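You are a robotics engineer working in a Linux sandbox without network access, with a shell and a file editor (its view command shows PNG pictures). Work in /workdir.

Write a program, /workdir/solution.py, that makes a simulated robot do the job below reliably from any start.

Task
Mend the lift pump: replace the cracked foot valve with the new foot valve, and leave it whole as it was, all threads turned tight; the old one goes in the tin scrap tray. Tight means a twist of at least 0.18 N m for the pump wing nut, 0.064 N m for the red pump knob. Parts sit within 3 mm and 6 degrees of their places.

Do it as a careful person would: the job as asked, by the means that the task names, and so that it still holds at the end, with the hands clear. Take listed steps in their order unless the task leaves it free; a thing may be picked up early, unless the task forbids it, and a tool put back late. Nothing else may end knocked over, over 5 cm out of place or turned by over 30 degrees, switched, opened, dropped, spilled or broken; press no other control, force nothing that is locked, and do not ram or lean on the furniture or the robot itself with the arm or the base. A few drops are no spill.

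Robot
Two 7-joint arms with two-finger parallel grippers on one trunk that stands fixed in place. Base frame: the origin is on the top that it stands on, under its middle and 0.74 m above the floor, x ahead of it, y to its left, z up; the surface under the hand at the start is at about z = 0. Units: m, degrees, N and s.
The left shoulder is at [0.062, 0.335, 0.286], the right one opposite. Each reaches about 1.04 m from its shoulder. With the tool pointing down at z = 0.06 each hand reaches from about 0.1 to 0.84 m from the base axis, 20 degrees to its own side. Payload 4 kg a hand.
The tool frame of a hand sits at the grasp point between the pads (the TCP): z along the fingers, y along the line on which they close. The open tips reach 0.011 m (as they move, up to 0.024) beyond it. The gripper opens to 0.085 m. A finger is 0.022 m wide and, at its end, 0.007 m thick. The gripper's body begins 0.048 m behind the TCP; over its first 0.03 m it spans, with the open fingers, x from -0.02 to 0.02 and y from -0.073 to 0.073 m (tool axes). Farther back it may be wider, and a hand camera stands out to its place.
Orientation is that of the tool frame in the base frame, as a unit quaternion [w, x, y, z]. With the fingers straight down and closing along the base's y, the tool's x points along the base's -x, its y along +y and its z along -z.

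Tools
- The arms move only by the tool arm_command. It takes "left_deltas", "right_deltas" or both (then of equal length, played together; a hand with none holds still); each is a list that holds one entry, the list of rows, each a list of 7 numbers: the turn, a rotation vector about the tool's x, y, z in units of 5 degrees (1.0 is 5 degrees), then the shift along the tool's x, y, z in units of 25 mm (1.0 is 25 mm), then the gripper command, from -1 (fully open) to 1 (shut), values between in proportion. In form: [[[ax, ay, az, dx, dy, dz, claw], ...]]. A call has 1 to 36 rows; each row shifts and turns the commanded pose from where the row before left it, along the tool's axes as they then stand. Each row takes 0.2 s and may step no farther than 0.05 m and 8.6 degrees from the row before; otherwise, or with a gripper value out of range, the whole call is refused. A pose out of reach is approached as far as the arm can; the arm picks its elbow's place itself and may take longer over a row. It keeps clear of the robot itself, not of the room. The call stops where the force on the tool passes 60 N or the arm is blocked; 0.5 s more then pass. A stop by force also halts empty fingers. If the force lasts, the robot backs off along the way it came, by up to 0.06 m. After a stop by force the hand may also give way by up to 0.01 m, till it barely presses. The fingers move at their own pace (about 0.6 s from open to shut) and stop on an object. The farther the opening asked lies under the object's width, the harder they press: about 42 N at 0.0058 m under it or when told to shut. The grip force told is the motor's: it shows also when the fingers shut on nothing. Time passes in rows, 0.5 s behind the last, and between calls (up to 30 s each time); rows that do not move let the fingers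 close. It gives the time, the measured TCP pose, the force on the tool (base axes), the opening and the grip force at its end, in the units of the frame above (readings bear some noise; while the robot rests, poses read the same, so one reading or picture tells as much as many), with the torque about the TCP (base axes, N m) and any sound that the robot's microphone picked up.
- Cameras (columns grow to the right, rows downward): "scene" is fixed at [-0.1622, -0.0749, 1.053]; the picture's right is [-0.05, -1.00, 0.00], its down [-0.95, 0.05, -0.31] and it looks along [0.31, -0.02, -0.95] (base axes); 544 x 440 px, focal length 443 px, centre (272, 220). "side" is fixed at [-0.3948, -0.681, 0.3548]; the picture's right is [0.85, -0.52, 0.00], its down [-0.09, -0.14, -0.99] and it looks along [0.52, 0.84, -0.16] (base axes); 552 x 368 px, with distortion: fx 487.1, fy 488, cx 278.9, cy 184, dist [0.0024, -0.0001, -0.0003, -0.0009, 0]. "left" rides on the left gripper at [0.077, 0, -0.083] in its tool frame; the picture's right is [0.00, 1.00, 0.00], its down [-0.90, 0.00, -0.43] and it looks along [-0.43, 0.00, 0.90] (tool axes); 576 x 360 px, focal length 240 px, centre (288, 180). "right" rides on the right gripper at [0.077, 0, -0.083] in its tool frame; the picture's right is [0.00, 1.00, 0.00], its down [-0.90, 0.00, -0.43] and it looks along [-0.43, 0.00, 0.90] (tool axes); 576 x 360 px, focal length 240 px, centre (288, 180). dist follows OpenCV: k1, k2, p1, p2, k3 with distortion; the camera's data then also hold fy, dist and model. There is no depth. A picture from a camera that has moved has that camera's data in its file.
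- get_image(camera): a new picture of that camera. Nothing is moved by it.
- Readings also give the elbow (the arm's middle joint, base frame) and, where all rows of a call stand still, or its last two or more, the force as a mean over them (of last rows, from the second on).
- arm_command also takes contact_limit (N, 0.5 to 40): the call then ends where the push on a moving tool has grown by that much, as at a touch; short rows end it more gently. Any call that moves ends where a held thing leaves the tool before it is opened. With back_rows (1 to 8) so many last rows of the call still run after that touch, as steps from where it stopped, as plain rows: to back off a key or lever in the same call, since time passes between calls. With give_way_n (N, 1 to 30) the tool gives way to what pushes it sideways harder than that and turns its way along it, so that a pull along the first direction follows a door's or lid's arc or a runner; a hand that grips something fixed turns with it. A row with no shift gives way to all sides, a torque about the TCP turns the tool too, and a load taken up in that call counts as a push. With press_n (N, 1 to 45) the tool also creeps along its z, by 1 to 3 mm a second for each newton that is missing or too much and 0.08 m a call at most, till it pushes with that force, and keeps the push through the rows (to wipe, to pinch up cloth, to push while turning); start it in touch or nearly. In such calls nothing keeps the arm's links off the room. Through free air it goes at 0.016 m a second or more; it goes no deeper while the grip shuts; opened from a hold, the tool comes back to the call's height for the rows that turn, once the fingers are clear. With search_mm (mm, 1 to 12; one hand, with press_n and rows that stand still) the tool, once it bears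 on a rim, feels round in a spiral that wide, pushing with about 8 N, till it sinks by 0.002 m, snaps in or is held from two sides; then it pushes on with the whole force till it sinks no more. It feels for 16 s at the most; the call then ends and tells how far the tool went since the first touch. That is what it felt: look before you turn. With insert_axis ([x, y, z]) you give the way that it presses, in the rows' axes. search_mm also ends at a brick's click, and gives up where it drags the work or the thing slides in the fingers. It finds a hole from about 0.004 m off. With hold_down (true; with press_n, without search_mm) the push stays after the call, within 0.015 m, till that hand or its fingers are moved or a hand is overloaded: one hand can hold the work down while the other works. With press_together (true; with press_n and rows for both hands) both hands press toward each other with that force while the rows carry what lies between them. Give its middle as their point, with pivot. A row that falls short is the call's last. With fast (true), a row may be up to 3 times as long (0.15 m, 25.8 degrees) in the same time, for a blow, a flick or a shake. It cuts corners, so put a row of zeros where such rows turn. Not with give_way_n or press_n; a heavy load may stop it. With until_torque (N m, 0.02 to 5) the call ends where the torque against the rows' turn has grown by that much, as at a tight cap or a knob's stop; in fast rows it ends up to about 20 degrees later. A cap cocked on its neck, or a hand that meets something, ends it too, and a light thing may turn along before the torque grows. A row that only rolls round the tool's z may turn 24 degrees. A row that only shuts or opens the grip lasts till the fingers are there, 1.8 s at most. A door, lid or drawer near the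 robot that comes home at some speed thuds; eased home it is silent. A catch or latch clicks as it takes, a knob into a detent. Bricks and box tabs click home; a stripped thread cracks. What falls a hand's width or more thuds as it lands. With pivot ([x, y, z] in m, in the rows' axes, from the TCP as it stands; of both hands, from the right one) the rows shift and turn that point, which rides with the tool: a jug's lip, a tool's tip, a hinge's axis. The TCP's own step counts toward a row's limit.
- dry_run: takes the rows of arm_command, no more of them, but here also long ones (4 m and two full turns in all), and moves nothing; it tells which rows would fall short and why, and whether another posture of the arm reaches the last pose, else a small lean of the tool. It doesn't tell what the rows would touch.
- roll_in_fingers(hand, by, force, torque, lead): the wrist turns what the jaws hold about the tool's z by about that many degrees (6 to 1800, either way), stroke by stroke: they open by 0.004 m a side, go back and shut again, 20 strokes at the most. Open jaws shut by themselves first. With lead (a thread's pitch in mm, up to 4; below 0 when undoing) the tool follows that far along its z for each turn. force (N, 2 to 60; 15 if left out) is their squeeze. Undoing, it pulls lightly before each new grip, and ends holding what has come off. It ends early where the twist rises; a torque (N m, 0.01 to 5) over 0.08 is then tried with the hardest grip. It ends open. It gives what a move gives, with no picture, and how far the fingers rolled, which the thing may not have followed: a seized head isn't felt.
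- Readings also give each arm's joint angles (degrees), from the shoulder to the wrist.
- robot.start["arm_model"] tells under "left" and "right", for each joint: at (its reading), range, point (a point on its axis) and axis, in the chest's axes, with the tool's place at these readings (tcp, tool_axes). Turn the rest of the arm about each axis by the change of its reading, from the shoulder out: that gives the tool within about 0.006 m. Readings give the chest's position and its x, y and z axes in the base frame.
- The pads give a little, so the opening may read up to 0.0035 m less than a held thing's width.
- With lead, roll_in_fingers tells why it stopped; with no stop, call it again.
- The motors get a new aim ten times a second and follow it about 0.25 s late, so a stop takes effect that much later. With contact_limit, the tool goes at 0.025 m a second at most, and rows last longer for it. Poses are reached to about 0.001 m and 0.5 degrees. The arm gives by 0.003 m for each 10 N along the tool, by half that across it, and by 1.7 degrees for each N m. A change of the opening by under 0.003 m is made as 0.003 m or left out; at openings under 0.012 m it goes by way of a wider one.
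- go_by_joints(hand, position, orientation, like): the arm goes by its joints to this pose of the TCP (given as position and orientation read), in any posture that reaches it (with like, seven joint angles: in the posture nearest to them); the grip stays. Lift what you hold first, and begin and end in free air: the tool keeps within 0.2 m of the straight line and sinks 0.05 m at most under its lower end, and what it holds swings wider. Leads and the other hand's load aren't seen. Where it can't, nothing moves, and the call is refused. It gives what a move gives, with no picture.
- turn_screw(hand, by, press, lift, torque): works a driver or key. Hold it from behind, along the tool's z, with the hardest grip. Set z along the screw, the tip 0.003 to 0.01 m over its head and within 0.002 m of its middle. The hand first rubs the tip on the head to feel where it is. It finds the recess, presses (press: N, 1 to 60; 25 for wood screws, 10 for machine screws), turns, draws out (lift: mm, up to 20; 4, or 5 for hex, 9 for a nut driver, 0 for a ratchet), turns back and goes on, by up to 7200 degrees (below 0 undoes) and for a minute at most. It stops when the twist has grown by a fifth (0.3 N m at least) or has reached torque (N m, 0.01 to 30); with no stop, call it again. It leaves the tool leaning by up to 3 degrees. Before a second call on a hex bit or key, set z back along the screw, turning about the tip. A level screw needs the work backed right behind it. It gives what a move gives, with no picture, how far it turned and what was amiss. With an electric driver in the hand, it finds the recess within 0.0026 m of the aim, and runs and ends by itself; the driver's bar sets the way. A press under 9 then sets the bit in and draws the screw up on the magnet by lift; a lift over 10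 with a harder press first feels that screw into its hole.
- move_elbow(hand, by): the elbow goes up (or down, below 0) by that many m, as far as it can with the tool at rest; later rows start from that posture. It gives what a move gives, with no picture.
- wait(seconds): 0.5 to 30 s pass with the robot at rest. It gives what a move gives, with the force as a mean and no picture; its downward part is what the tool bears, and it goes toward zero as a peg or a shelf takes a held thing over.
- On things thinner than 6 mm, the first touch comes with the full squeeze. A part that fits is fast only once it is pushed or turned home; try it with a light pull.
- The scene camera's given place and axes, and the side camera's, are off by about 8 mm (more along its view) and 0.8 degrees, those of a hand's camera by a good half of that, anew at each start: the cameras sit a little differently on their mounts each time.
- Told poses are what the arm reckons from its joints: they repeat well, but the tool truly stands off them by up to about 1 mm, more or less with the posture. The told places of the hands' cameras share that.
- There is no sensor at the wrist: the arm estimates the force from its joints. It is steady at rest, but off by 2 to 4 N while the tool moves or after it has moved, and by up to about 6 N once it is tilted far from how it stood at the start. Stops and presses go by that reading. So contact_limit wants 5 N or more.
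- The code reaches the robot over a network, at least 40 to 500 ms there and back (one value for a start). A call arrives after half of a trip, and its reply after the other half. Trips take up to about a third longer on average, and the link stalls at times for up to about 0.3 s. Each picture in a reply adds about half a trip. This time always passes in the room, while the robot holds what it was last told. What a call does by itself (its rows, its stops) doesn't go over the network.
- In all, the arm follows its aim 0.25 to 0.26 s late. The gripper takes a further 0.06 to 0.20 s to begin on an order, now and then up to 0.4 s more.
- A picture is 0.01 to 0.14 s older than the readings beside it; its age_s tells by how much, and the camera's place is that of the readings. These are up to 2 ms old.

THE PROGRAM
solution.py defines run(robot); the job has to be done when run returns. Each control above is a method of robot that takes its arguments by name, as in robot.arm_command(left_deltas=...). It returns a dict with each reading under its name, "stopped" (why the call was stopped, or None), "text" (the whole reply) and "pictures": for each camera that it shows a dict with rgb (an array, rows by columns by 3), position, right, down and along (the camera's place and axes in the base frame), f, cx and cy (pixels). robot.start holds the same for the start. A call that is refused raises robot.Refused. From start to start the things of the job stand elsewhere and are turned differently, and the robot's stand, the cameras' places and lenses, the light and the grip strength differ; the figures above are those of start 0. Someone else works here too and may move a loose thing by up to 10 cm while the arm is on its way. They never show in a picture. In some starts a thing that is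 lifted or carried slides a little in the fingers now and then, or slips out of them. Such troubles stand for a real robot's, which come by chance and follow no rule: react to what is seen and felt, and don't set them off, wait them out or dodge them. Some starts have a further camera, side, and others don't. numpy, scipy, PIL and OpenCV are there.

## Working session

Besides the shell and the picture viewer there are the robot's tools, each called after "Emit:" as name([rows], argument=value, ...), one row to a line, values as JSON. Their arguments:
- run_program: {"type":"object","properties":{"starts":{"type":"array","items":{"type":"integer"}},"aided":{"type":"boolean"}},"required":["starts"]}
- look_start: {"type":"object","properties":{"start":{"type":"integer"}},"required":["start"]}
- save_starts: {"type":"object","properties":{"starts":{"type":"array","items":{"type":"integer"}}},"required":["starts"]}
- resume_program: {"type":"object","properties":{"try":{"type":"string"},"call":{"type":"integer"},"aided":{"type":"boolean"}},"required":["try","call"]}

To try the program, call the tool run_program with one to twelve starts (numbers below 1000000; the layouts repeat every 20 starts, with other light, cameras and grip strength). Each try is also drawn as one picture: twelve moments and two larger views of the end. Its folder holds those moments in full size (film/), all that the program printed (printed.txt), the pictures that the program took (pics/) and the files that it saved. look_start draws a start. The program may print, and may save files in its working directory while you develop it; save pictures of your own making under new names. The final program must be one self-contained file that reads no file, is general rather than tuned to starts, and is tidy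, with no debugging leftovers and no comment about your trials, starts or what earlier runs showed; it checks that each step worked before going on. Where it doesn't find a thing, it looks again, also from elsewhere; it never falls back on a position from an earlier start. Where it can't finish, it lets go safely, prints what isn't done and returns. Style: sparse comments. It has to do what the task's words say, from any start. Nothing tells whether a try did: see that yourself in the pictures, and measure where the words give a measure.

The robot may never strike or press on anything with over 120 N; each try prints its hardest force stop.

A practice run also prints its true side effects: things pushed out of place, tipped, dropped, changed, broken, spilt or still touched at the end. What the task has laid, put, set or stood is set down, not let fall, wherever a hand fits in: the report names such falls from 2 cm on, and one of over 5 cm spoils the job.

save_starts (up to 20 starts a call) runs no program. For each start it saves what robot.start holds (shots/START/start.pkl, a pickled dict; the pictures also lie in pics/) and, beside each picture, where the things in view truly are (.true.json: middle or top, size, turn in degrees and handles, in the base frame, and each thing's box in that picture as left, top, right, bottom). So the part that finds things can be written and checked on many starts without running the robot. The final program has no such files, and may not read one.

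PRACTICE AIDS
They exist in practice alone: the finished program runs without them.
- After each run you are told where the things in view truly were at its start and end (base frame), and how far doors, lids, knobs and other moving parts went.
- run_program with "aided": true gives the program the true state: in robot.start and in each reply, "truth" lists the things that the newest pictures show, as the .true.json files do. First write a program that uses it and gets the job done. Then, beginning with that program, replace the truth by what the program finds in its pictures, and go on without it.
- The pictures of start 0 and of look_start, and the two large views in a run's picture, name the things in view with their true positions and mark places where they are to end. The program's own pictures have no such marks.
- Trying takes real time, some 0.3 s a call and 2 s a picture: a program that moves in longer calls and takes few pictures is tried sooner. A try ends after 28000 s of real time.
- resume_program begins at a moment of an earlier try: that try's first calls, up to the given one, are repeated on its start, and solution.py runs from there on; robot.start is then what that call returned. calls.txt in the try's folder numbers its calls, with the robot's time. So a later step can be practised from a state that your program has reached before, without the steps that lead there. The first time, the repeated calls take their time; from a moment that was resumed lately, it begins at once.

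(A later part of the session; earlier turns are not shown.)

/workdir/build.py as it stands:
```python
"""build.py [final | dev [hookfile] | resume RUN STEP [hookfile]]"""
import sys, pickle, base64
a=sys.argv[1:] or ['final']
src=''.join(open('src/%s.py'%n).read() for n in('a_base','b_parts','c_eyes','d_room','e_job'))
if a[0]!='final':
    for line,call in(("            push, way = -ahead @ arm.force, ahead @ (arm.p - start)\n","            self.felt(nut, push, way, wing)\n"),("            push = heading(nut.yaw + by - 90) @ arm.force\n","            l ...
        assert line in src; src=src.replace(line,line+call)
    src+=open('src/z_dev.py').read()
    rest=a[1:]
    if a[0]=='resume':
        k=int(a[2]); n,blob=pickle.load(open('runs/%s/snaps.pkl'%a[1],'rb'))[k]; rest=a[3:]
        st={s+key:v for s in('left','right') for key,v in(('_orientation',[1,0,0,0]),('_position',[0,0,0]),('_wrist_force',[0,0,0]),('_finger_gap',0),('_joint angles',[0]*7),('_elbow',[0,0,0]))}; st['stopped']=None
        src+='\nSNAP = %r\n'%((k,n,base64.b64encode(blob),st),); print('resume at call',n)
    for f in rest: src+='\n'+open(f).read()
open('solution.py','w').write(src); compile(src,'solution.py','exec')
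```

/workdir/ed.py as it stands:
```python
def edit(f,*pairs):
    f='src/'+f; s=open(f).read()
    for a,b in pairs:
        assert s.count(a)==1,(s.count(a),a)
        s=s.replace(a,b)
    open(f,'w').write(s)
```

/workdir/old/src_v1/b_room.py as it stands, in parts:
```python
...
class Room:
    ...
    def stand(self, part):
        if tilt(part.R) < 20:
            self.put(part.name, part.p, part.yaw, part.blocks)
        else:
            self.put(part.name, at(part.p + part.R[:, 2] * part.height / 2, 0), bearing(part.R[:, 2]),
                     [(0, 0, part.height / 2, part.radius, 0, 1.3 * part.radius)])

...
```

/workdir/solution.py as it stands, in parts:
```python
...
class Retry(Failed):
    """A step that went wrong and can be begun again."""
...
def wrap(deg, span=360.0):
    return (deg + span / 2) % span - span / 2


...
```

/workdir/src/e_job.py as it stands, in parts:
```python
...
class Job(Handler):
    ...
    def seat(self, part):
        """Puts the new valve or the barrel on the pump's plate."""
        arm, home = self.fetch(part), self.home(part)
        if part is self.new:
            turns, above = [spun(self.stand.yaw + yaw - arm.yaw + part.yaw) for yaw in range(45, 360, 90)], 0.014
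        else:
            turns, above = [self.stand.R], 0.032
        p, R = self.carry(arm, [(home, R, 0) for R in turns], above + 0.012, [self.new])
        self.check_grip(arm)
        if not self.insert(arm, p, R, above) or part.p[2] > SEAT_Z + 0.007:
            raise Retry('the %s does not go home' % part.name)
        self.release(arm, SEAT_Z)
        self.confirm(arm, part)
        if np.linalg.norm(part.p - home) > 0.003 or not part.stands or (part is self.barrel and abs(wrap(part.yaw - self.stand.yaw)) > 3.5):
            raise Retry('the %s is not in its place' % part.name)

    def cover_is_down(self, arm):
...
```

```bash
cd /workdir; cat src/a_base.py src/b_parts.py
```

```text
"""Mends the lift pump: strips it, swaps the foot valve, and builds it up again with its wing nuts tight."""
import copy
import re
from itertools import chain, islice, product

import cv2
import numpy as np
from scipy.spatial.transform import Rotation

UP = np.array([0.0, 0.0, 1.0])
DOWN = np.diag([-1.0, 1.0, -1.0])
OPEN, TIP = 0.085, 0.024
UPPER, FORE, WRIST = 0.4208, 0.3143, 0.3095
NEAR, FAR = 0.25, 0.718
SHORT = 'the arm falls short'


class Failed(Exception):
    """A step that cannot be done."""


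class Retry(Failed):
    """A step that went wrong and can be begun again."""


def turn(vector):
    return Rotation.from_rotvec(np.radians(vector)).as_matrix()


def turn_of(R):
    return np.degrees(Rotation.from_matrix(R).as_rotvec())


def spun(yaw):
    return turn(UP * yaw)


def upright(yaw, lean=0.0):
    return spun(yaw) @ DOWN @ turn([0, lean, 0])


def heading(deg):
    return np.array([np.cos(np.radians(deg)), np.sin(np.radians(deg)), 0.0])


def bearing(v):
    return float(np.degrees(np.arctan2(v[1], v[0])))


def wrap(deg, span=360.0):
    return (deg + span / 2) % span - span / 2


def at(p, z):
    return np.array([p[0], p[1], z])


def apart(a, b):
    return float(np.hypot(a[0] - b[0], a[1] - b[1]))


def angle_of(cosine):
    return float(np.degrees(np.arccos(np.clip(cosine, -1, 1))))


def tilt(R):
    return angle_of(R[2, 2])


def yaw_lean(R):
    """Splits an orientation into a turn about the vertical and a following lean."""
    axis = np.cross(UP, R[:, 2])
    lean = axis / max(np.linalg.norm(axis), 1e-9) * tilt(R)
    return bearing((turn(-lean) @ R)[:, 0]), lean


def nearest_on(a, b, p):
    return a + (b - a) * np.clip((p - a) @ (b - a) / max((b - a) @ (b - a), 1e-12), 0, 1)


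class Arm:
    """One arm. `aim` is the commanded pose, from which rows are reckoned; `p` and `R` are the measured one."""

    def __init__(self, robot, side):
        self.robot, self.side = robot, side
        self.sign = 1 if side == 'right' else -1
        self.shoulder = np.array([0.062, -0.335 * self.sign, 0.286])
        self.width, self.load, self.folded, self.calibrated = OPEN, None, False, False
        self.note(robot.start)
        self.aim, self.aim_R, self.free_moves, self.rows_done = self.p, self.R, 0, 0

    def note(self, reply):
        w, x, y, z = reply[self.side + '_orientation']
        self.p, self.R = np.array(reply[self.side + '_position'], float), Rotation.from_quat([x, y, z, w]).as_matrix()
        self.force, self.gap, self.joints, self.elbow = (reply[self.side + key] for key in ('_wrist_force', '_finger_gap', '_joint angles', '_elbow'))
        if self.load:
            self.load.pose = self.load.pose_in(self.p, self.R)
        return reply['stopped']

    @property
    def yaw(self):
        return yaw_lean(self.R @ DOWN)[0]

    def roll(self, p, R):
        """The last joint's angle at this pose, with the elbow straight up."""
        return wrap(180 + self.sign * (yaw_lean(R @ DOWN)[0] - bearing(p - self.shoulder)))

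    def posture(self, p, R):
        """The joint angles for this pose with the elbow straight up."""
        wrist = p - WRIST * R[:, 2] - self.shoulder
        far, out = np.linalg.norm(wrist), heading(bearing(wrist))
        upper = angle_of(wrist[2] / far) - angle_of((UPPER**2 + far**2 - FORE**2) / (2 * UPPER * far))
        elbow = 180 - angle_of((UPPER**2 + FORE**2 - far**2) / (2 * UPPER * FORE))
        axis = np.cross(UP, out)
        forearm = turn(axis * (upper + elbow)) @ UP
        bend = np.copysign(angle_of(forearm @ R[:, 2]), np.cross(forearm, R[:, 2]) @ axis)
        return [self.sign * bearing(out), upper, 0, elbow, 0, bend, self.roll(p, R)]

    def within_reach(self, p, R):
        """The nearest place at this height, on the line from the shoulder, that the arm gets to."""
        wrist = p - WRIST * R[:, 2] - self.shoulder
        level = np.hypot(*wrist[:2])
        return p + heading(bearing(wrist)) * (np.clip(level, NEAR, np.sqrt(max(FAR**2 - wrist[2]**2, NEAR**2))) - level)

    def reaches(self, p, R):
        return apart(self.within_reach(p, R), p) < 1e-6 and abs(self.posture(p, R)[5]) < 113 and abs(self.roll(p, R)) < 160

    def rows(self, stops, step):
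        """Rows through the stops (place, orientation, opening), each with the pose that it aims at."""
        p, R, out = self.aim, self.aim_R, []
        for goal, goal_R, width in stops:
            p0, R0, spin = p, R, turn_of(R.T @ goal_R)
            n = max(1, int(np.ceil(max(np.linalg.norm(goal - p) / step, np.linalg.norm(spin) / 8.3) - 0.01)))
            for k in range(1, n + 1):
                shift = np.round(R.T @ (p0 + (goal - p0) * k / n - p), 4)
                twist = np.round(turn_of(R.T @ R0 @ turn(spin * k / n)), 1)
                p, R = p + R @ shift, R @ turn(twist)
                out.append(([*map(float, twist / 5), *map(float, shift / 0.025), float(1 - 2 * width / OPEN)], p, R, width))
        return out

    def follow(self, stops, step=0.045, rehearse=False, lag=0.012, **options):
        """Moves through the stops; returns why the move was cut short, or None."""
        rows = self.rows(stops, step)
        for first in range(0, len(rows), 36):
            part = rows[first:first + 36]
            deltas = {self.side + '_deltas': [[row[0] for row in part]]}
            if rehearse and self.side + ' hand would fall short' in self.robot.dry_run(**deltas):
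                return SHORT
            why = self.note(self.robot.arm_command(**deltas, **options))
            last = re.search(r'row (\d+)', why or '')
            n = min(int(last.group(1)), len(part)) if last else len(part)
            line = [self.aim] + [row[1] for row in part]
            _, self.aim, self.aim_R, self.width = part[n - 1]
            self.rows_done = first + n
            if why and "on the row's line" in why:
                near = [nearest_on(line[i - 1], line[i], self.p) for i in range(max(1, n - 3), n + 1)]
                self.aim, self.free_moves = min(near, key=lambda q: np.linalg.norm(q - self.p)), 0
            elif why or 'press_n' in options:
                self.aim, self.aim_R, self.free_moves = self.p, self.R, 0
            elif np.linalg.norm(self.p - self.aim) > lag:
                self.aim, self.aim_R, self.free_moves, why = self.p, self.R, 0, SHORT
            self.mind_load(why)
            if why:
                return why
        return None

    def mind_load(self, why):
        if self.load and (self.gap < 0.002 or 'left the tool' in (why or '')):
            part, self.load = self.load, None
            part.held, part.seen = None, False
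            raise Retry('the %s slipped out' % part.name)

    def go(self, p=None, R=None, width=None, **options):
        return self.follow([(self.aim if p is None else p, self.aim_R if R is None else R,
                             self.width if width is None else width)], **options)

    def settle(self):
        """In free air: draws the reckoned aim toward the measured pose, and keeps the elbow up."""
        self.free_moves += 1
        gain = max(1 / self.free_moves, 0.2)
        self.aim, self.aim_R = self.aim + gain * (self.p - self.aim), turn(gain * turn_of(self.R @ self.aim_R.T)) @ self.aim_R
        sag = self.shoulder[2] + UPPER * np.cos(np.radians(self.posture(self.p, self.R)[1])) - self.elbow[2]
        if sag > 0.04:
            self.mind_load(self.note(self.robot.move_elbow(hand=self.side, by=float(sag))))

    def swing(self, p, R):
        x, y, z, w = map(float, Rotation.from_matrix(R).as_quat())
        why = self.note(self.robot.go_by_joints(hand=self.side, position=[*map(float, p)], orientation=[w, x, y, z],
                                                like=[*map(float, self.posture(p, R))]))
        self.aim, self.aim_R, self.free_moves = (self.p, self.R, 0) if why else (p, R, 4)
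        self.mind_load(why)
        if why:
            raise Retry('the arm was stopped: ' + why)

    # The arm folds and unfolds straight ahead of its shoulder, so that the elbow never swings out sideways.
    @property
    def ready(self):
        return at(self.shoulder + [0.33, 0, 0], 0.40), upright(180)

    def fold(self):
        R = upright(180, 65)
        self.swing(at(self.shoulder + [0.14, 0, 0], 0.74) + WRIST * R[:, 2], R)
        self.folded = True

    def unfold(self):
        self.swing(*self.ready)
        self.folded = False


# Sizes of the pump; its frame has x along the studs and the spout towards -y.
STUD, STUD_TOP, SEAT_Z, COVER_Z, PISTON_Z = 0.056, 0.150, 0.030, 0.142, 0.052
PITCH, THREAD = 0.001, 6 * 360
TRAY_FLOOR = 0.004
GREEN, RED, BRASS, BLACK, PLAIN = range(5)


def box(length, width, low, high, x=0.0, y=0.0):
    return np.array([(x + a * length / 2, y + b * width / 2, z) for a in (-1, 1) for b in (-1, 1) for z in (low, high)])


def turned(*rings, x=0.0, y=0.0):
    return np.array([radius * heading(a) + (x, y, z) for radius, z in rings for a in range(0, 360, 18)])


def tube(radius, *ends):
    ring = turned((radius, 0))[::2]
    return np.vstack([ring[:, order] + end for end in ends for order in ([0, 1, 2], [0, 2, 1], [2, 0, 1])])


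def centre_of(points):
    return (points.min(0) + points.max(0)) / 2


class Thing:
    """Convex, coloured shapes in a frame whose origin is the middle of the thing's foot. The first one marks it."""
    rests, turns, doubt, held = [(0, 0)], 12, 0.05, None

    def __init__(self, name, shapes):
        self.name, self.shapes = name, shapes
        self.p, self.R, self.seen = np.zeros(3), np.eye(3), False

    @property
    def pose(self):
        return self.p, self.R

    @pose.setter
    def pose(self, pose):
        self.p, self.R = pose

    @property
    def yaw(self):
        return yaw_lean(self.R)[0]

    @property
    def points(self):
        return np.vstack([points for points, _ in self.shapes])

    @property
    def lowest(self):
        return self.p[2] + (self.points @ self.R[2]).min()

    def placed(self, pose=None):
        p, R = pose or self.pose
        return [(p + points @ R.T, colour) for points, colour in self.shapes]

    def bulk(self):
        return [points for points, _ in self.placed()]

    def posed(self, p, R):
        twin = copy.copy(self)
        twin.pose = p, R
        return twin

    def ways(self):
        """Copies of the thing in each of the ways that it can rest."""
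        return [self.posed(self.p, turn([lying, 0, 0]) @ spun(rolled)) for lying, rolled in self.rests]


class Stand(Thing):
    def __init__(self):
        studs = [(turned((radius, low), (radius, high), x=x), PLAIN) for x in (STUD, -STUD)
                 for radius, low, high in ((0.006, SEAT_Z, 0.132), (0.003, 0.132, STUD_TOP))]
        super().__init__('pump', [(box(0.143, 0.071, 0.018, SEAT_Z), GREEN), (box(0.197, 0.118, 0, 0.015), RED), *studs])


class Tray(Thing):
    def __init__(self):
        super().__init__('scrap tray', [])

    def holds(self, part):
        return np.all(np.abs((part.p - self.p) @ self.R) < (0.04, 0.035, 0.03))

    def bulk(self):
        walls = [box(0.1, 0.003, 0, 0.024, y=y) for y in (0.044, -0.044)] + [box(0.003, 0.09, 0, 0.024, x=x) for x in (0.049, -0.049)]
        return [self.p + points @ self.R.T for points in walls + [box(0.1, 0.09, 0, TRAY_FLOOR)]]


class Leaflet(Thing):
    """The leaning sheet, known by the places of its coloured drawings."""
    turns = 24

    def __init__(self):
        drawings = [(63, 139, -136, -102, GREEN), (49, 59, -148, -90, RED), (143, 153, -148, -90, RED), (59, 143, -99, -90, RED),
                    (59, 143, -148, -140, RED), (144, 162, -41, -24, RED), (49, 153, -164, -163, PLAIN)]
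        super().__init__('leaflet', [(self.patch(*edges), colour) for *edges, colour in drawings])

    @staticmethod
    def patch(left, right, low, high):
        return np.array([(u, 0.589 * v, 132.5 + 0.808 * v) for u in (left, right) for v in (low, high)]) / 1000

    def bulk(self):
        strips = [self.patch(-210, 210, v, v + 41) for v in range(-164, 164, 41)]
        return [self.p + np.vstack([points, points * (1, 1, 0)]) @ self.R.T for points in strips]


LEANS = (0, 4, -4, 10, -10, 18, -18, 26, -26, 34, -34)
STEEPEST = 65


class Part(Thing):
    """A loose part whose place on the pump is `home`.

    Standing, it is gripped across `width` with the fingertips at the height `tips`; lying, at its `waist`, or at its foot to get it out of a corner.
    `grips` are the tool's headings on it, with a cost each. `play` tells by how many degrees it is seen to tilt and to turn in the fingers.
    """

    def __init__(self, name, shapes, home):
        super().__init__(name, shapes)
        self.home, self.stood = np.array(home, float), True

    @property
    def stands(self):
        return tilt(self.R) < 8

    @property
    def tall(self):
        return self.tips > 0.05

    @property
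    def hover(self):
        """How far above its grip the fingers are clear of it."""
        return max(self.points[:, 2].max() - self.tips + 0.025, 0.05)

    def handy(self, yaw):
        """Whether a tool with this heading has one of the grips in which the part can be fitted."""
        return any(abs(wrap(yaw - self.yaw - grip)) < 10 for grip, cost in self.grips.items() if not cost)

    def at_home(self, stand):
        return self.posed(stand.p + stand.R @ self.home, stand.R)

    def stuck(self, stand):
        self.seen = False

    def pose_in(self, p, R):
        offset, rotation = self.held
        return p + R @ offset, R @ rotation

    def bulk_in(self, p, R):
        """Its bulk in a tool at this pose. A tall part that is held aslant may swing down."""
        twin = self.posed(*self.pose_in(p, R))
        return twin.bulk() + [p + TIP * R[:, 2] + turned((0.04, 0), (0.04, -self.waist))] * (self.tall and tilt(twin.R) > 20)

    def swung(self, pivot, by):
        return self.posed(pivot + turn(by) @ (self.p - pivot), turn(by) @ self.R)

    def tool_for(self, p, R):
        """The tool pose that brings the held part to this pose."""
        offset, rotation = self.held
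        return p - R @ rotation.T @ offset, R @ rotation.T

    def lean_needed(self, R):
        """The tool's lean that stands the part up if it is gripped with this orientation."""
        x, _, z = R.T @ self.R[:, 2]
        return (np.degrees(np.arctan2(x, -z)) + 150) % 360 - 150

    def grasps(self):
        """Tool poses that grip the part as it stands or lies, each with a cost."""
        if self.stands:
            tools = [(upright(self.yaw + yaw, lean), abs(np.sin(np.radians(lean))), cost) for yaw, cost in self.grips.items() for lean in LEANS]
            return [(self.p + UP * (self.tips + 0.009 * slant) - TIP * R[:, 2], R, cost) for R, slant, cost in tools]
        axis, floor, found = self.R[:, 2], self.lowest, []
        foot = self.points[:, 2].max() - self.waist
        places = [(foot, 0)] if tilt(self.R) > 140 else [(self.waist, 0), (foot, 40)] if self.tall else [(self.waist, 0)]
        for (along, cost), yaw, lean in product(places, (0, 10, -10, 180, 170, -170), (0, 12, -12, 25, -25, 36, -36)):
            R = upright(bearing(axis) + 180 + yaw, lean)
            tips = self.p + axis * along + R[:, 2] * self.width / 4
            tips[2] = max(tips[2], floor + 0.0015 + 0.011 * abs(np.sin(np.radians(lean))))
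            left = 0 if cost else max(self.lean_needed(R) - STEEPEST, -25 - self.lean_needed(R), 0)
            found.append((tips - TIP * R[:, 2], R, cost + left / 2 + max(left - 25, 0) + abs(wrap(yaw, 180)) / 2))
        return found


class Nut(Part):
    tips, waist, width, play = 0.003, 0.0145, 0.0147, (0, 8)
    grips = {0: 0, 180: 0, 20: 5, -20: 5, 160: 5, -160: 5}
    rests = [(0, 0), (90, 0), (117, 0)]

    def __init__(self, name, x):
        outline = (7.5, 3.2), (17, 8.6), (19, 16), (17.8, 21.5), (10.3, 21.5), (7.5, 10.7)
        wing = np.array([(r, y, z) for r, z in outline for y in (-1.6, 1.6)]) / 1000
        super().__init__(name, [(turned((0.0076, 0), (0.0076, 0.011)), BRASS), (wing, BRASS), (wing * (-1, 1, 1), BRASS)], (x, 0, COVER_Z))
        self.undone = 0.0  # degrees up its thread; None when it is off

    @property
    def opening(self):
        return 0.034 if self.stands else 0.056

    def stuck(self, stand):
        self.seen = apart(self.p, self.at_home(stand).p) < 0.004
        self.undone = THREAD - 70 if self.seen else None


class Valve(Part):
    tips, waist, width, opening, play = 0.008, 0.0175, 0.018, 0.045, (0, 0)
    grips = dict.fromkeys(range(0, 360, 15), 0)
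    rests = [(0, 0), (112, 0), (180, 0)]

    def __init__(self, name, colour):
        super().__init__(name, [(turned((0.0157, 0), (0.0157, 0.0045)), colour), (turned((0.009, 0.0045), (0.009, 0.022)), colour)], (0, 0, SEAT_Z))


class Barrel(Part):
    tips, waist, width, opening, play = 0.069, 0.08, 0.049, 0.075, (4, 1)
    grips = {35: 0, 145: 0, -35: 8, -145: 8, 0: 8, 180: 8}
    rests, doubt = [(0, 0), (90, 72), (90, -72), (90, 180), (180, 0)], 0.005

    def __init__(self):
        bend = (0, -0.0485, 0.058)
        super().__init__('barrel', [(turned((0.024, 0), (0.025, 0.09)), BRASS), (tube(0.0072, (0, -0.025, 0.058), bend), BRASS),
                                    (tube(0.0072, bend, (0, -0.056, 0.043)), BRASS)], (0, 0, SEAT_Z))


class Plunger(Part):
    """The plunger with its knob, and the cover that slides on its rod."""
    tips, waist, width, opening, play = 0.132, 0.146, 0.038, 0.065, (4, 3)
    grips = {90: 0, 270: 0, 45: 4, 135: 4, 225: 4, 315: 4}
    HANGING, FITTED = 0.049, COVER_Z - PISTON_Z

    def __init__(self):
        super().__init__('plunger', [], (0, 0, PISTON_Z))
        self.slide(self.HANGING)

    def slide(self, top, slant=0):
        cover, boss = (points @ turn([0, slant, 0]).T + UP * top for points in (box(0.136, 0.052, -0.01, 0), turned((0.0125, 0), (0.0125, 0.01))))
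        self.shapes = [(cover, GREEN), (boss, BRASS), (turned((0.0195, 0), (0.0195, 0.039)), PLAIN), (turned((0.005, top + 0.01), (0.005, 0.127)), PLAIN),
                       (turned((0.012, 0.127), (0.019, 0.14), (0.019, 0.151), (0.013, 0.158)), RED)]
        return self

    def at_home(self, stand):
        return super().at_home(stand).slide(self.FITTED)

    def swung(self, pivot, by):
        twin = super().swung(pivot, by)
        return twin.slide(self.HANGING) if tilt(twin.R) < 75 else twin

    def ways(self):
        """It stands, leans on an end of the cover, or lies with the cover anywhere on the rod."""
        lying = [self.posed(self.p, turn([90, 0, 0])).slide(top) for top in np.linspace(self.HANGING, 0.117, 7)]
        return [self.posed(self.p, turn([0, lean, 0])).slide(self.HANGING) for lean in (0, 43)] + lying
```

```bash
cd /workdir; cat src/c_eyes.py src/d_room.py
```

```text
HEAD = box(0.062, 0.1, 0.86, 0.93, x=-0.14)
HAND = np.vstack([box(0.04, 0.12, 0, TIP), box(0.14, 0.16, -0.2, -0.05, x=0.04)])


def ramp(x, low, high):
    return np.clip((x - low) / (high - low), 0, 1)


def fingers(gap):
    """The gripper's outline in the tool frame."""
    tip = TIP - 0.013 * (gap / OPEN) ** 2.5
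    shapes = [box(0.05, 0.15, -0.075, -0.055)]
    for s in (1, -1):
        shapes += [box(0.022, 0.008, tip - 0.038, tip, y=s * (gap / 2 + 0.004)),
                   np.vstack([box(0.016, 0.004, tip - 0.004, tip - 0.004, y=s * (gap / 2 + 0.008)), box(0.016, 0.016, tip - 0.045, tip - 0.03, y=s * (gap / 2 + 0.009))]),
                   np.vstack([box(0.039, 0.024, tip - 0.05, tip - 0.036, y=s * (gap / 2 + 0.01)), box(0.039, 0.06, -0.06, -0.06, y=s * 0.04)])]
    return shapes


class View:
    """A picture, split into how green, red, brassy and black each pixel is beside the table. Glare may be brass or not."""

    def __init__(self, picture, mount, cover):
        rgb = picture['rgb']
        lens = np.array([[picture['f'], 0, picture['cx']], [0, picture.get('fy', picture['f']), picture['cy']], [0, 0, 1]], float)
        if picture.get('dist') is not None:
            rgb = cv2.undistort(rgb, lens, np.array(picture['dist'], float))
        self.focal, self.middle, self.size = lens.diagonal()[:2], lens[:2, 2], np.array(rgb.shape[1::-1])
        self.told = np.array(picture['position'], float), np.array([picture[k] for k in ('right', 'down', 'along')], float).T
        self.mount, self.cover = mount, cover
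        rgb = cv2.GaussianBlur(rgb.astype(np.float32), (0, 0), 0.6)
        log, faded = np.log(rgb + 12), 1 + 0.6 * ramp(rgb[..., 1], 150, 230)
        red, yellow, self.light = (log[..., 0] - log[..., 1]) * faded, (log[..., 1] - log[..., 2]) * faded, log[..., 1]
        table = (rgb[..., 1] > 70) & (rgb.max(2) < 245) & (np.abs(red - 0.07) < 0.17) & (np.abs(yellow - 0.24) < 0.24)
        if table.any():
            red, yellow, self.light = (c - np.median(c[table]) for c in (red, yellow, self.light))
        strong, brassy = np.hypot(red, yellow), ramp(np.degrees(np.arctan2(yellow, red)), 28, 42)
        green = ramp(-red, 0.16, 0.36)
        self.colours = np.dstack([green, ramp(red, 0.12, 0.4) * (1 - brassy), ramp(strong, 0.1, 0.4) * ramp(yellow, 0.08, 0.25) * brassy * (1 - green),
                                  ramp(np.clip(-1.5 * yellow, 0, 0.3) - self.light, 0.8, 1.15) * (1 - ramp(strong, 0.35, 0.5))]).astype(np.float32)
        white = np.clip(cv2.erode(rgb[..., 1], np.ones((3, 3))).max(), 190, 245)
        self.glare = (cv2.dilate(ramp(rgb[..., 1], white - 25, white - 8), np.ones((3, 3))) * (1 - self.colours[..., BRASS])).astype(np.float32)

    def frame(self, mount=None):
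        mount = self.mount if mount is None else mount
        eye, axes = self.told
        return eye + axes @ mount[:3], axes @ turn(mount[3:])

    def project(self, points, frame=None):
        eye, axes = frame or self.frame()
        q = (points - eye) @ axes
        return self.middle + self.focal * q[..., :2] / np.maximum(q[..., 2:], 0.005)

    def ground(self, pixel, z):
        eye, axes = self.frame()
        ray = axes @ np.append((pixel - self.middle) / self.focal, 1)
        return eye + ray * (z - eye[2]) / min(ray[2], -0.05)


class Window:
    """A piece of a view in which shapes are drawn and compared with the picture."""
    FINE = 3
    INK = [tuple(255 * row) for row in np.eye(5)[:, :4]]

    def __init__(self, view, points, margin, pixels, others, hidden):
        px = view.project(points)
        margin = 4 + margin * np.ptp(px, axis=0).max()
        self.view, self.low = view, np.clip(np.floor(px.min(0) - margin), 0, view.size - 4).astype(int)
        self.high = np.clip(np.ceil(px.max(0) + margin), self.low + 4, view.size).astype(int)
        span = self.high - self.low
        self.size = np.maximum(np.round(span * min(1, pixels / span.max())), 2).astype(int)
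        self.scale = self.size / span
        self.seen, glare = (cv2.resize(layer[self.low[1]:self.high[1], self.low[0]:self.high[0]], tuple(self.size), interpolation=cv2.INTER_AREA)
                            for layer in (view.colours, view.glare))
        self.others = []
        covered = self.draw([(points, GREEN) for points in view.cover + hidden])[..., GREEN]
        self.weight = np.dstack([1 - cv2.dilate(covered, np.ones((3, 3)))] * 4)
        self.weight[..., BRASS] *= 1 - glare
        self.others = [shape for shape in others if self.shows(shape[0])]

    def shows(self, points):
        px = self.view.project(points)
        return (px.max(0) > self.low).all() and (px.min(0) < self.high).all()

    def draw(self, shapes, mount=None):
        frame = self.view.frame(mount)
        canvas = np.zeros((*self.size[::-1] * self.FINE, 4), np.uint8)
        for points, colour in sorted(self.others + shapes, key=lambda shape: shape[0][:, 2].max()):
            px = (self.view.project(points, frame) - self.low) * self.scale * self.FINE - 0.5
            cv2.fillConvexPoly(canvas, cv2.convexHull(np.round(np.clip(px, -3e4, 3e4) * 8).astype(np.int32)), self.INK[colour], cv2.LINE_8, 3)
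        return cv2.resize(canvas, tuple(self.size), interpolation=cv2.INTER_AREA).astype(np.float32) / 255

    @staticmethod
    def channels(shapes):
        """The shapes' own colours, and the one that they show by hiding it: brass mirrors the green, black does not."""
        own = sorted({colour for _, colour in shapes} - {PLAIN})
        return own, [GREEN] * (BLACK in own)

    def miss(self, shapes, mount=None):
        return ((self.draw(shapes, mount) - self.seen) * self.weight)[..., sum(self.channels(shapes), [])]

    def match(self, shapes):
        """How much of the unexplained colour here the shapes explain: 1 at best, below 0 if they are not there."""
        bare, drawn, (own, hidden) = self.draw([]), self.draw(shapes), self.channels(shapes)
        before, after, change = ((((a - b) * self.weight) ** 2).sum((0, 1)) for a, b in ((bare, self.seen), (drawn, self.seen), (drawn, bare)))
        area = max(cv2.contourArea(cv2.convexHull((self.view.project(points) * self.scale).astype(np.float32))) for points, colour in shapes if colour != PLAIN)
        return float((before - after)[own + hidden].sum() / (max(before[own].sum(), change[own].sum() / 2, area / 4, 1) + change[hidden].sum()))


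# Ways in which a fit may move a thing: each row is a likely shift and turn.
LEVEL = np.diag([0.01, 0.01, 0, 0, 0, 20])
FREE = np.diag([0.01, 0.01, 0.01, 15, 15, 20])
MOUNT = np.array([0.005, 0.005, 0.012, 0.6, 0.6, 0.6])


class Eyes:
    def __init__(self, robot, room, arms):
        self.robot, self.room, self.arms = robot, room, arms
        self.mounts = {camera: np.zeros(6) for camera in ('scene', 'left', 'right')}

    def look(self, arm=None):
        camera = arm.side if arm else 'scene'
        cover = [arm.p + points @ arm.R.T for points in fingers(arm.gap)] if arm else [HEAD] + [a.p + HAND @ a.R.T for a in self.arms]
        return View(self.robot.get_image(camera=camera)['pictures'][camera], self.mounts[camera], cover)

    def window(self, view, thing, points, margin, pixels):
        others = [other for other in self.room.known() if not thing or other.name != thing.name]
        hidden = [points for other in others if isinstance(other, Leaflet) and not (thing and thing.held) for points in other.bulk()]
        return Window(view, points, margin, pixels, [shape for other in others for shape in other.placed()], hidden)

    def whole(self, view, thing=None):
        eye, axes = view.frame()
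        return self.window(view, thing, eye + np.array([(-2, -2, 1), (2, 2, 1)]) @ axes.T, 0, 1000)

    def match(self, thing, views):
        points = thing.p + thing.points @ thing.R.T
        return float(np.mean([self.window(view, thing, points, 0.12, 120).match(thing.placed()) for view in views]))

    def best(self, things, views):
        """The best match among these guesses, and that guess. In doubt, a thing stands."""
        return max([(self.match(thing, views) - thing.doubt * (tilt(thing.R) > 20), k, thing) for k, thing in enumerate(things)], default=(0, 0, None))[::2]

    def fit(self, thing, views, moves=LEVEL, pivot=None, calibrate=False, stages=(36, 80, 200)):
        """A copy of the thing, moved until its drawing covers what is seen. Calibrating also corrects the camera's mount."""
        moves, mount = moves[np.abs(moves).any(1)], views[0].mount
        pivot = thing.p + thing.R @ centre_of(thing.points) if pivot is None else pivot
        radius = np.linalg.norm(thing.p + thing.points @ thing.R.T - pivot, axis=1).max()
        distance, n = np.linalg.norm(pivot - views[0].told[0]), len(moves)
        sizes = np.linalg.norm(moves[:, :3], axis=1) + np.radians(np.linalg.norm(moves[:, 3:], axis=1)) * radius
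        x = np.zeros(n)
        if calibrate:
            x, sizes = np.append(x, mount / MOUNT), np.concatenate([sizes, MOUNT[:3], np.radians(MOUNT[3:]) * distance])

        def moved(x):
            shift, spin = x[:n] @ moves[:, :3], turn(x[:n] @ moves[:, 3:])
            return pivot + shift + spin @ (thing.p - pivot), spin @ thing.R

        def misses(x):
            shapes = thing.placed(moved(x))
            return np.concatenate([cv2.GaussianBlur(w.miss(shapes, x[n:] * MOUNT if calibrate else None), (0, 0), 1.2).ravel() for w in windows])

        for pixels in stages:
            p, R = moved(x)
            windows = [self.window(view, thing, p + thing.points @ R.T, 0.05 + 8 / pixels, pixels) for view in views]
            prior = windows[0].scale.min()
            steps = 0.7 * distance / (views[0].focal[0] * prior) / sizes
            for _ in range(6):
                J = np.array([(misses(x + d) - misses(x - d)) / (2 * d.sum()) for d in np.diag(steps)], float)
                dx = np.linalg.solve(J @ J.T + prior * np.eye(len(x)), -J @ misses(x) - prior * x)
                before, x = x, min([x + dx * k for k in (0, 0.5, 1, 2)], key=lambda t: (misses(t) ** 2).sum() + prior * t @ t)
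                if calibrate:
                    mount[:] = x[n:] * MOUNT
                if np.abs((x - before) / steps).max() < 0.2:
                    break
        return thing.posed(*moved(x))

    def blobs(self, view, thing, allowed):
        """The middles of the patches in the thing's colour that nothing known explains."""
        (points, colour), (eye, axes), whole = thing.shapes[0], view.frame(), self.whole(view, thing)
        spare = whole.seen[..., colour] * whole.weight[..., 0] * (1 - cv2.dilate(whole.draw([])[..., colour], np.ones((5, 5))))
        mask = cv2.morphologyEx((spare > 0.4).astype(np.uint8), cv2.MORPH_CLOSE, np.ones((3, 3)))
        _, _, stats, middles = cv2.connectedComponentsWithStats(mask)
        found = []
        for area, pixel in zip(stats[1:, cv2.CC_STAT_AREA], middles[1:] + 0.5):
            spot = view.ground(pixel, centre_of(points)[2])
            share = area / np.prod(np.sort(np.ptp(points, axis=0))[1:] * view.focal / ((spot - eye) @ axes[:, 2]))
            if 0.1 < share < 8 and self.room.holds(spot) and allowed(spot):
                found.append((abs(np.log(share)), len(found), pixel))
        return [pixel for _, _, pixel in sorted(found)[:6]]

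    def search(self, thing, views, allowed=lambda spot: True):
        """The best match for the thing, standing or lying anywhere in the first view, and a copy of it in that pose."""
        view, guesses = views[0], []
        for pixel in self.blobs(view, thing, allowed):
            for way in thing.ways():
                mark = centre_of(way.shapes[0][0])
                height, reach = (way.R @ mark)[2] - (way.points @ way.R[2]).min(), np.linalg.norm(way.points - mark, axis=1).max()
                for floor in self.room.floors(lambda z: view.ground(pixel, z + height)):
                    spot = view.ground(pixel, floor + height)
                    windows = [self.window(v, thing, spot + tube(reach, (0, 0, 0)), 0, 5 * thing.turns) for v in views]
                    turns = [spun(yaw) @ way.R for yaw in np.arange(thing.turns) * 360 / thing.turns]
                    ranked = [(sum(w.match(way.placed((spot - R @ mark, R))) for w in windows), len(guesses), k, way.posed(spot - R @ mark, R))
                              for k, R in enumerate(turns)]
                    guesses += sorted(ranked)[-2:]
        return self.best([self.fit(guess[-1], views, 2 * LEVEL, stages=(36, 80)) for guess in sorted(guesses)[-7:]], views)

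    def tray(self, view, near, reach):
        """The best match for the tray's four dark walls within reach of a place, and its pose."""
        cell = 0.003
        n = int((reach + 0.08) / cell)
        grid = np.dstack([*np.mgrid[-n:n + 1, -n:n + 1] * cell, np.full((2 * n + 1,) * 2, 0.012)])
        whole = self.whole(view)
        clear = whole.weight[..., 0] * (1 - view.colours[..., :BLACK].max(2))
        light, best = np.dstack([view.light * clear, clear]), (0, None)

        def cells(length):
            return int(round(length / cell))

        for yaw in range(0, 180, 10):
            spots = at(near, 0) + grid @ spun(yaw).T
            flat = cv2.remap(light, (view.project(spots) - 0.5).astype(np.float32), None, cv2.INTER_LINEAR)
            sides = []
            for axis, half in ((0, 0.0465), (1, 0.0415)):
                total, share = cv2.blur(flat, (cells(0.08) | 1, 1)[::1 - 2 * axis]).transpose(2, 0, 1)
                line = np.where(share > 0.4, total / np.maximum(share, 0.01), np.nan)
                near_by = [np.roll(line, cells(d), axis) for d in (-0.003, 0, 0.003)]
                wall = (np.min(near_by, 0) + np.mean(near_by, 0)) / 2
                for s in (1, -1):
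                    outside, dark, inside = (np.roll(layer, s * cells(d), axis) for layer, d in ((line, half + 0.022), (wall, half), (line, half - 0.018)))
                    sides.append(np.nan_to_num(np.minimum(outside - dark, 2 * (inside - dark) + 0.15)))
            sides = np.sort(np.minimum(sides, 1), 0)
            score = (sides[0] + 2 * sides[1] + sides[2] / 2) / 3.5 * (np.hypot(grid[..., 0], grid[..., 1]) < reach) * self.room.holds(spots)
            k = np.unravel_index(np.argmax(score), score.shape)
            if score[k] > best[0]:
                best = float(score[k]), (at(spots[k], 0), spun(yaw))
        return best


FAN = np.array([heading(a) for a in range(0, 360, 15)])
BODY = [turned((0.05, 0), (0.05, 0.07)), box(0.18, 0.06, 0, 0.12, x=-0.02), box(0.14, 0.04, 0, 1.0, x=-0.07),
        *[turned((0.065, 0), (0.065, 0.75), x=0.06, y=y) for y in (0.33, -0.33)]]
WALL = box(2.0, 0.5, 0, 1.0, y=0.76)


def hand_balls(width):
    balls = [(0, 0, -0.11, 0.04), (0, 0, -0.17, 0.048), (0, 0, -0.24, 0.048), (0, 0, -0.31, 0.055), (0.05, 0, -0.1, 0.022), (0.085, 0, -0.09, 0.025)]
    for s in (1, -1):
        balls += [(0, s * (width / 2 + 0.004), 0.013, 0.011), (0, s * (width / 2 + 0.008), -0.008, 0.013),
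                  (0, s * (width / 3 + 0.026), -0.035, 0.02), (0, s * 0.05, -0.065, 0.022), (0.07, s * 0.025, -0.18, 0.03)]
    return np.array(balls)


class Blocks:
    """Shapes as upright prisms, each given by its top and by how far it extends in the fan's directions."""

    def __init__(self, shapes):
        self.extent = np.array([(points @ FAN.T).max(0) for points in shapes])
        self.top = np.array([points[:, 2].max() for points in shapes])

    def beside(self, points):
        return ((points @ FAN.T)[:, None] - self.extent).max(2)

    def gaps(self, p, R, widths, load=None):
        """Level and upright gaps between each piece of the hand or its load and each block, and the lowest point."""
        balls = np.vstack([hand_balls(width) for width in widths])
        centres, carried = p + balls[:, :3] @ R.T, load.bulk_in(p, R) if load else []
        near = np.vstack([centres @ FAN.T - balls[:, 3:]] + [(points @ FAN.T).min(0) for points in carried])
        bottoms = np.append(centres[:, 2] - balls[:, 3], [points[:, 2].min() for points in carried])
        return (near[:, None] - self.extent).max(2), bottoms[:, None] - self.top, bottoms.min()

    def clearance(self, p, R, width):
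        level, above, _ = self.gaps(p, R, [width])
        return np.maximum(level, above).min()

    def rise(self, p, R, widths, load=None):
        """How far the tool has to rise from this pose to pass safely over what is under it."""
        level, above, lowest = self.gaps(p, R, widths, load)
        return max(0, 0.02 - above[(level < 0.015) & (self.top < 0.5)].min(initial=1), 0.03 - lowest)


class Room:
    def __init__(self, stand, things):
        self.stand, self.things = stand, [stand, *things]

    def known(self, without=()):
        return [thing for thing in self.things if thing.seen and thing not in without]

    @property
    def fixtures(self):
        """The robot's own stand, and the wall behind the pump."""
        return BODY + [self.stand.p + WALL @ self.stand.R.T] * self.stand.seen

    def blocks(self, without=()):
        return Blocks(self.fixtures + [points for thing in self.known(without) if not thing.held for points in thing.bulk()])

    def holds(self, points, margin=0.0):
        """Whether the points lie on the work table, which is narrowest on the side of the spout."""
        if not self.stand.seen:
            return np.hypot(points[..., 0], points[..., 1]) < 0.9
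        q = (points - self.stand.p) @ self.stand.R
        off_body = Blocks(BODY).beside(points.reshape(-1, 3)).min(1).reshape(q.shape[:-1]) > 0
        return (q[..., 1] > margin - 0.35) & (np.abs(q[..., :2]).max(-1) < 0.58 - margin) & off_body

    def surface(self, spot):
        """The height of the table, plate or tray floor at this place."""
        blocks = self.blocks([thing for thing in self.things if isinstance(thing, Part)])
        return blocks.top[(blocks.beside(spot[None])[0] < -0.005) & (blocks.top <= SEAT_Z)].max(initial=0)

    def floors(self, spot_at):
        """The heights that a thing may rest on, given where it would be at each height."""
        blocks = self.blocks()
        tops = [top for k, top in enumerate(blocks.top) if k >= len(self.fixtures) and blocks.beside(spot_at(top)[None])[0, k] < 0]
        return [z for z in (0.0, *sorted(tops)[-2:]) if z > self.surface(spot_at(z)) - 0.001]

    def route(self, arm, goal, goal_R, width):
        """Stops round the shoulder from the arm's aim to the goal, no higher than what is on the way demands."""
        ends = []
        for p, R in ((arm.aim, arm.aim_R), (goal, goal_R)):
            az = bearing(p - arm.shoulder)
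            ends.append(np.array([apart(p, arm.shoulder), az, az + arm.sign * (arm.roll(p, R) - 180), p[2], *yaw_lean(R @ DOWN)[1]]))
        a, b = ends
        swept = np.hypot(b[0] - a[0], np.radians(b[1] - a[1]) * max(a[0], b[0]))
        n = max(1, int(np.ceil(max(swept / 0.035, np.hypot(b[2] - a[2], np.linalg.norm(b[4:] - a[4:])) / 7.8))))
        blocks, widths, poses, need = self.blocks(), [arm.gap] if arm.load else np.linspace(arm.gap, width, 3), [], []
        for t in np.linspace(0, 1, n + 1):
            r, az, yaw, z, *lean = a + (b - a) * t
            R = turn(lean) @ upright(yaw)
            p = at(arm.shoulder + r * heading(az), z)
            poses.append((p, R))
            need.append(z + blocks.rise(arm.within_reach(p, R), R, widths, arm.load))
        heights = np.minimum(np.maximum.accumulate(need), np.maximum.accumulate(need[::-1])[::-1])
        padded = np.pad(heights, 1, mode='edge')
        heights = np.maximum(heights, np.maximum(padded[:-2], padded[2:]) - 0.015)
        stops = [(arm.within_reach(at(p, z), R), R, width) for (p, R), z in zip(poses, heights)]
        if heights[0] > a[3] + 0.01:
            stops.insert(0, stops[0])
        if heights[-1] > b[3] + 0.002:
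            stops += [stops[-1], (arm.within_reach(goal, goal_R), goal_R, width)]
        return stops

    def free_spot(self, part, arms):
        """The place nearest the pump where the part can stand with room for these arms' hands around it."""
        grid = np.dstack([*np.mgrid[-0.42:0.421:0.015, -0.42:0.421:0.015], np.zeros((57, 57))]).reshape(-1, 3) + self.stand.p
        grid, blocks = grid[self.holds(grid, 0.13)], self.blocks([part])
        room = np.select([np.arange(len(blocks.top)) < len(self.fixtures), blocks.top > 0.06], [0.14, 0.08], 0.06) + 0.04 * part.tall
        cost = np.linalg.norm(grid - self.stand.p, axis=1) + 10 * np.maximum(room - blocks.beside(grid), 0).max(1) + 10 * np.maximum(0.05 - grid[:, 0], 0)
        for arm in arms:
            cost += 20 * np.maximum(np.abs(np.hypot(*(grid - arm.shoulder)[:, :2].T) - 0.455) - 0.155, 0)
        return grid[np.argmin(cost)]

    def far_spot(self, arm, lean):
        """A place and a tool pose, pointing away from the shoulder, for setting a part down with the hand almost level."""
        blocks, ranked = self.blocks(), []
        for az in range(-20, 91, 5):
            R = upright(180 + arm.sign * az, lean)
            for r in np.arange(0.3, 0.6, 0.02) + WRIST * np.sin(np.radians(lean)):
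                spot = at(arm.shoulder + r * heading(arm.sign * az), 0)
                tool = spot + UP * arm.load.waist
                if self.holds(spot, 0.1) and arm.reaches(tool, R) and arm.reaches(tool + 0.2 * UP, R):
                    free = min(blocks.clearance(tool, R, arm.load.opening), blocks.beside(spot[None]).min() - (0.09 if arm.load.tall else 0.05))
                    ranked.append((r - 10 * min(free, 0.03), len(ranked), free, spot, R))
        if not ranked or min(ranked)[2] < 0:
            raise Failed('there is no room to stand the %s up' % arm.load.name)
        return min(ranked)[3:]
```

```bash
cd /workdir; export PYTHONPATH=/workdir OMP_NUM_THREADS=1 OPENBLAS_NUM_THREADS=1
python3 - <<'E'
from ed import edit
edit('e_job.py',("""abs(wrap(part.yaw - self.stand.yaw)) > 3.5):
            raise Retry('the %s is not in its place' % part.name)""","""abs(wrap(part.yaw - self.stand.yaw)) > 3.5):
            part.seen = False
            raise Retry('the %s is not in its place' % part.name)"""))
E
python3 build.py final; grep -nE "truth|felt\(|open\(|pickle|log\(" solution.py; wc solution.py; nproc; time python3 mock.py "range(8)" 2>&1 | tail -15
```

```text
493:        log, faded = np.log(rgb + 12), 1 + 0.6 * ramp(rgb[..., 1], 150, 230)
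649:                found.append((abs(np.log(share)), len(found), pixel))
 1465  9055 72673 solution.py
1
Traceback (most recent call last):
  File "/workdir/mock.py", line 1, in <module>
    import sys, json, pickle, numpy as np, io, contextlib, time, traceback, types, cv2
ModuleNotFoundError: No module named 'cv2'
real	0m0.272s
user	0m0.166s
sys	0m0.038s
```

```bash
cd /workdir; echo $PYTHONPATH; export OMP_NUM_THREADS=1 OPENBLAS_NUM_THREADS=1; time python3 mock.py "range(6)" 2>&1 | tail -15
```

```text
0 OK t427 p39 c226 g10 11s   
1 OK t431 p39 c226 g10 12s   
2 OK t430 p39 c226 g10 11s   
3 OK t443 p42 c239 g11 12s   
4 OK t433 p39 c226 g10 10s   
5 OK t482 p45 c253 g11 12s   
real	0m35.759s
user	1m5.644s
sys	0m1.940s
```

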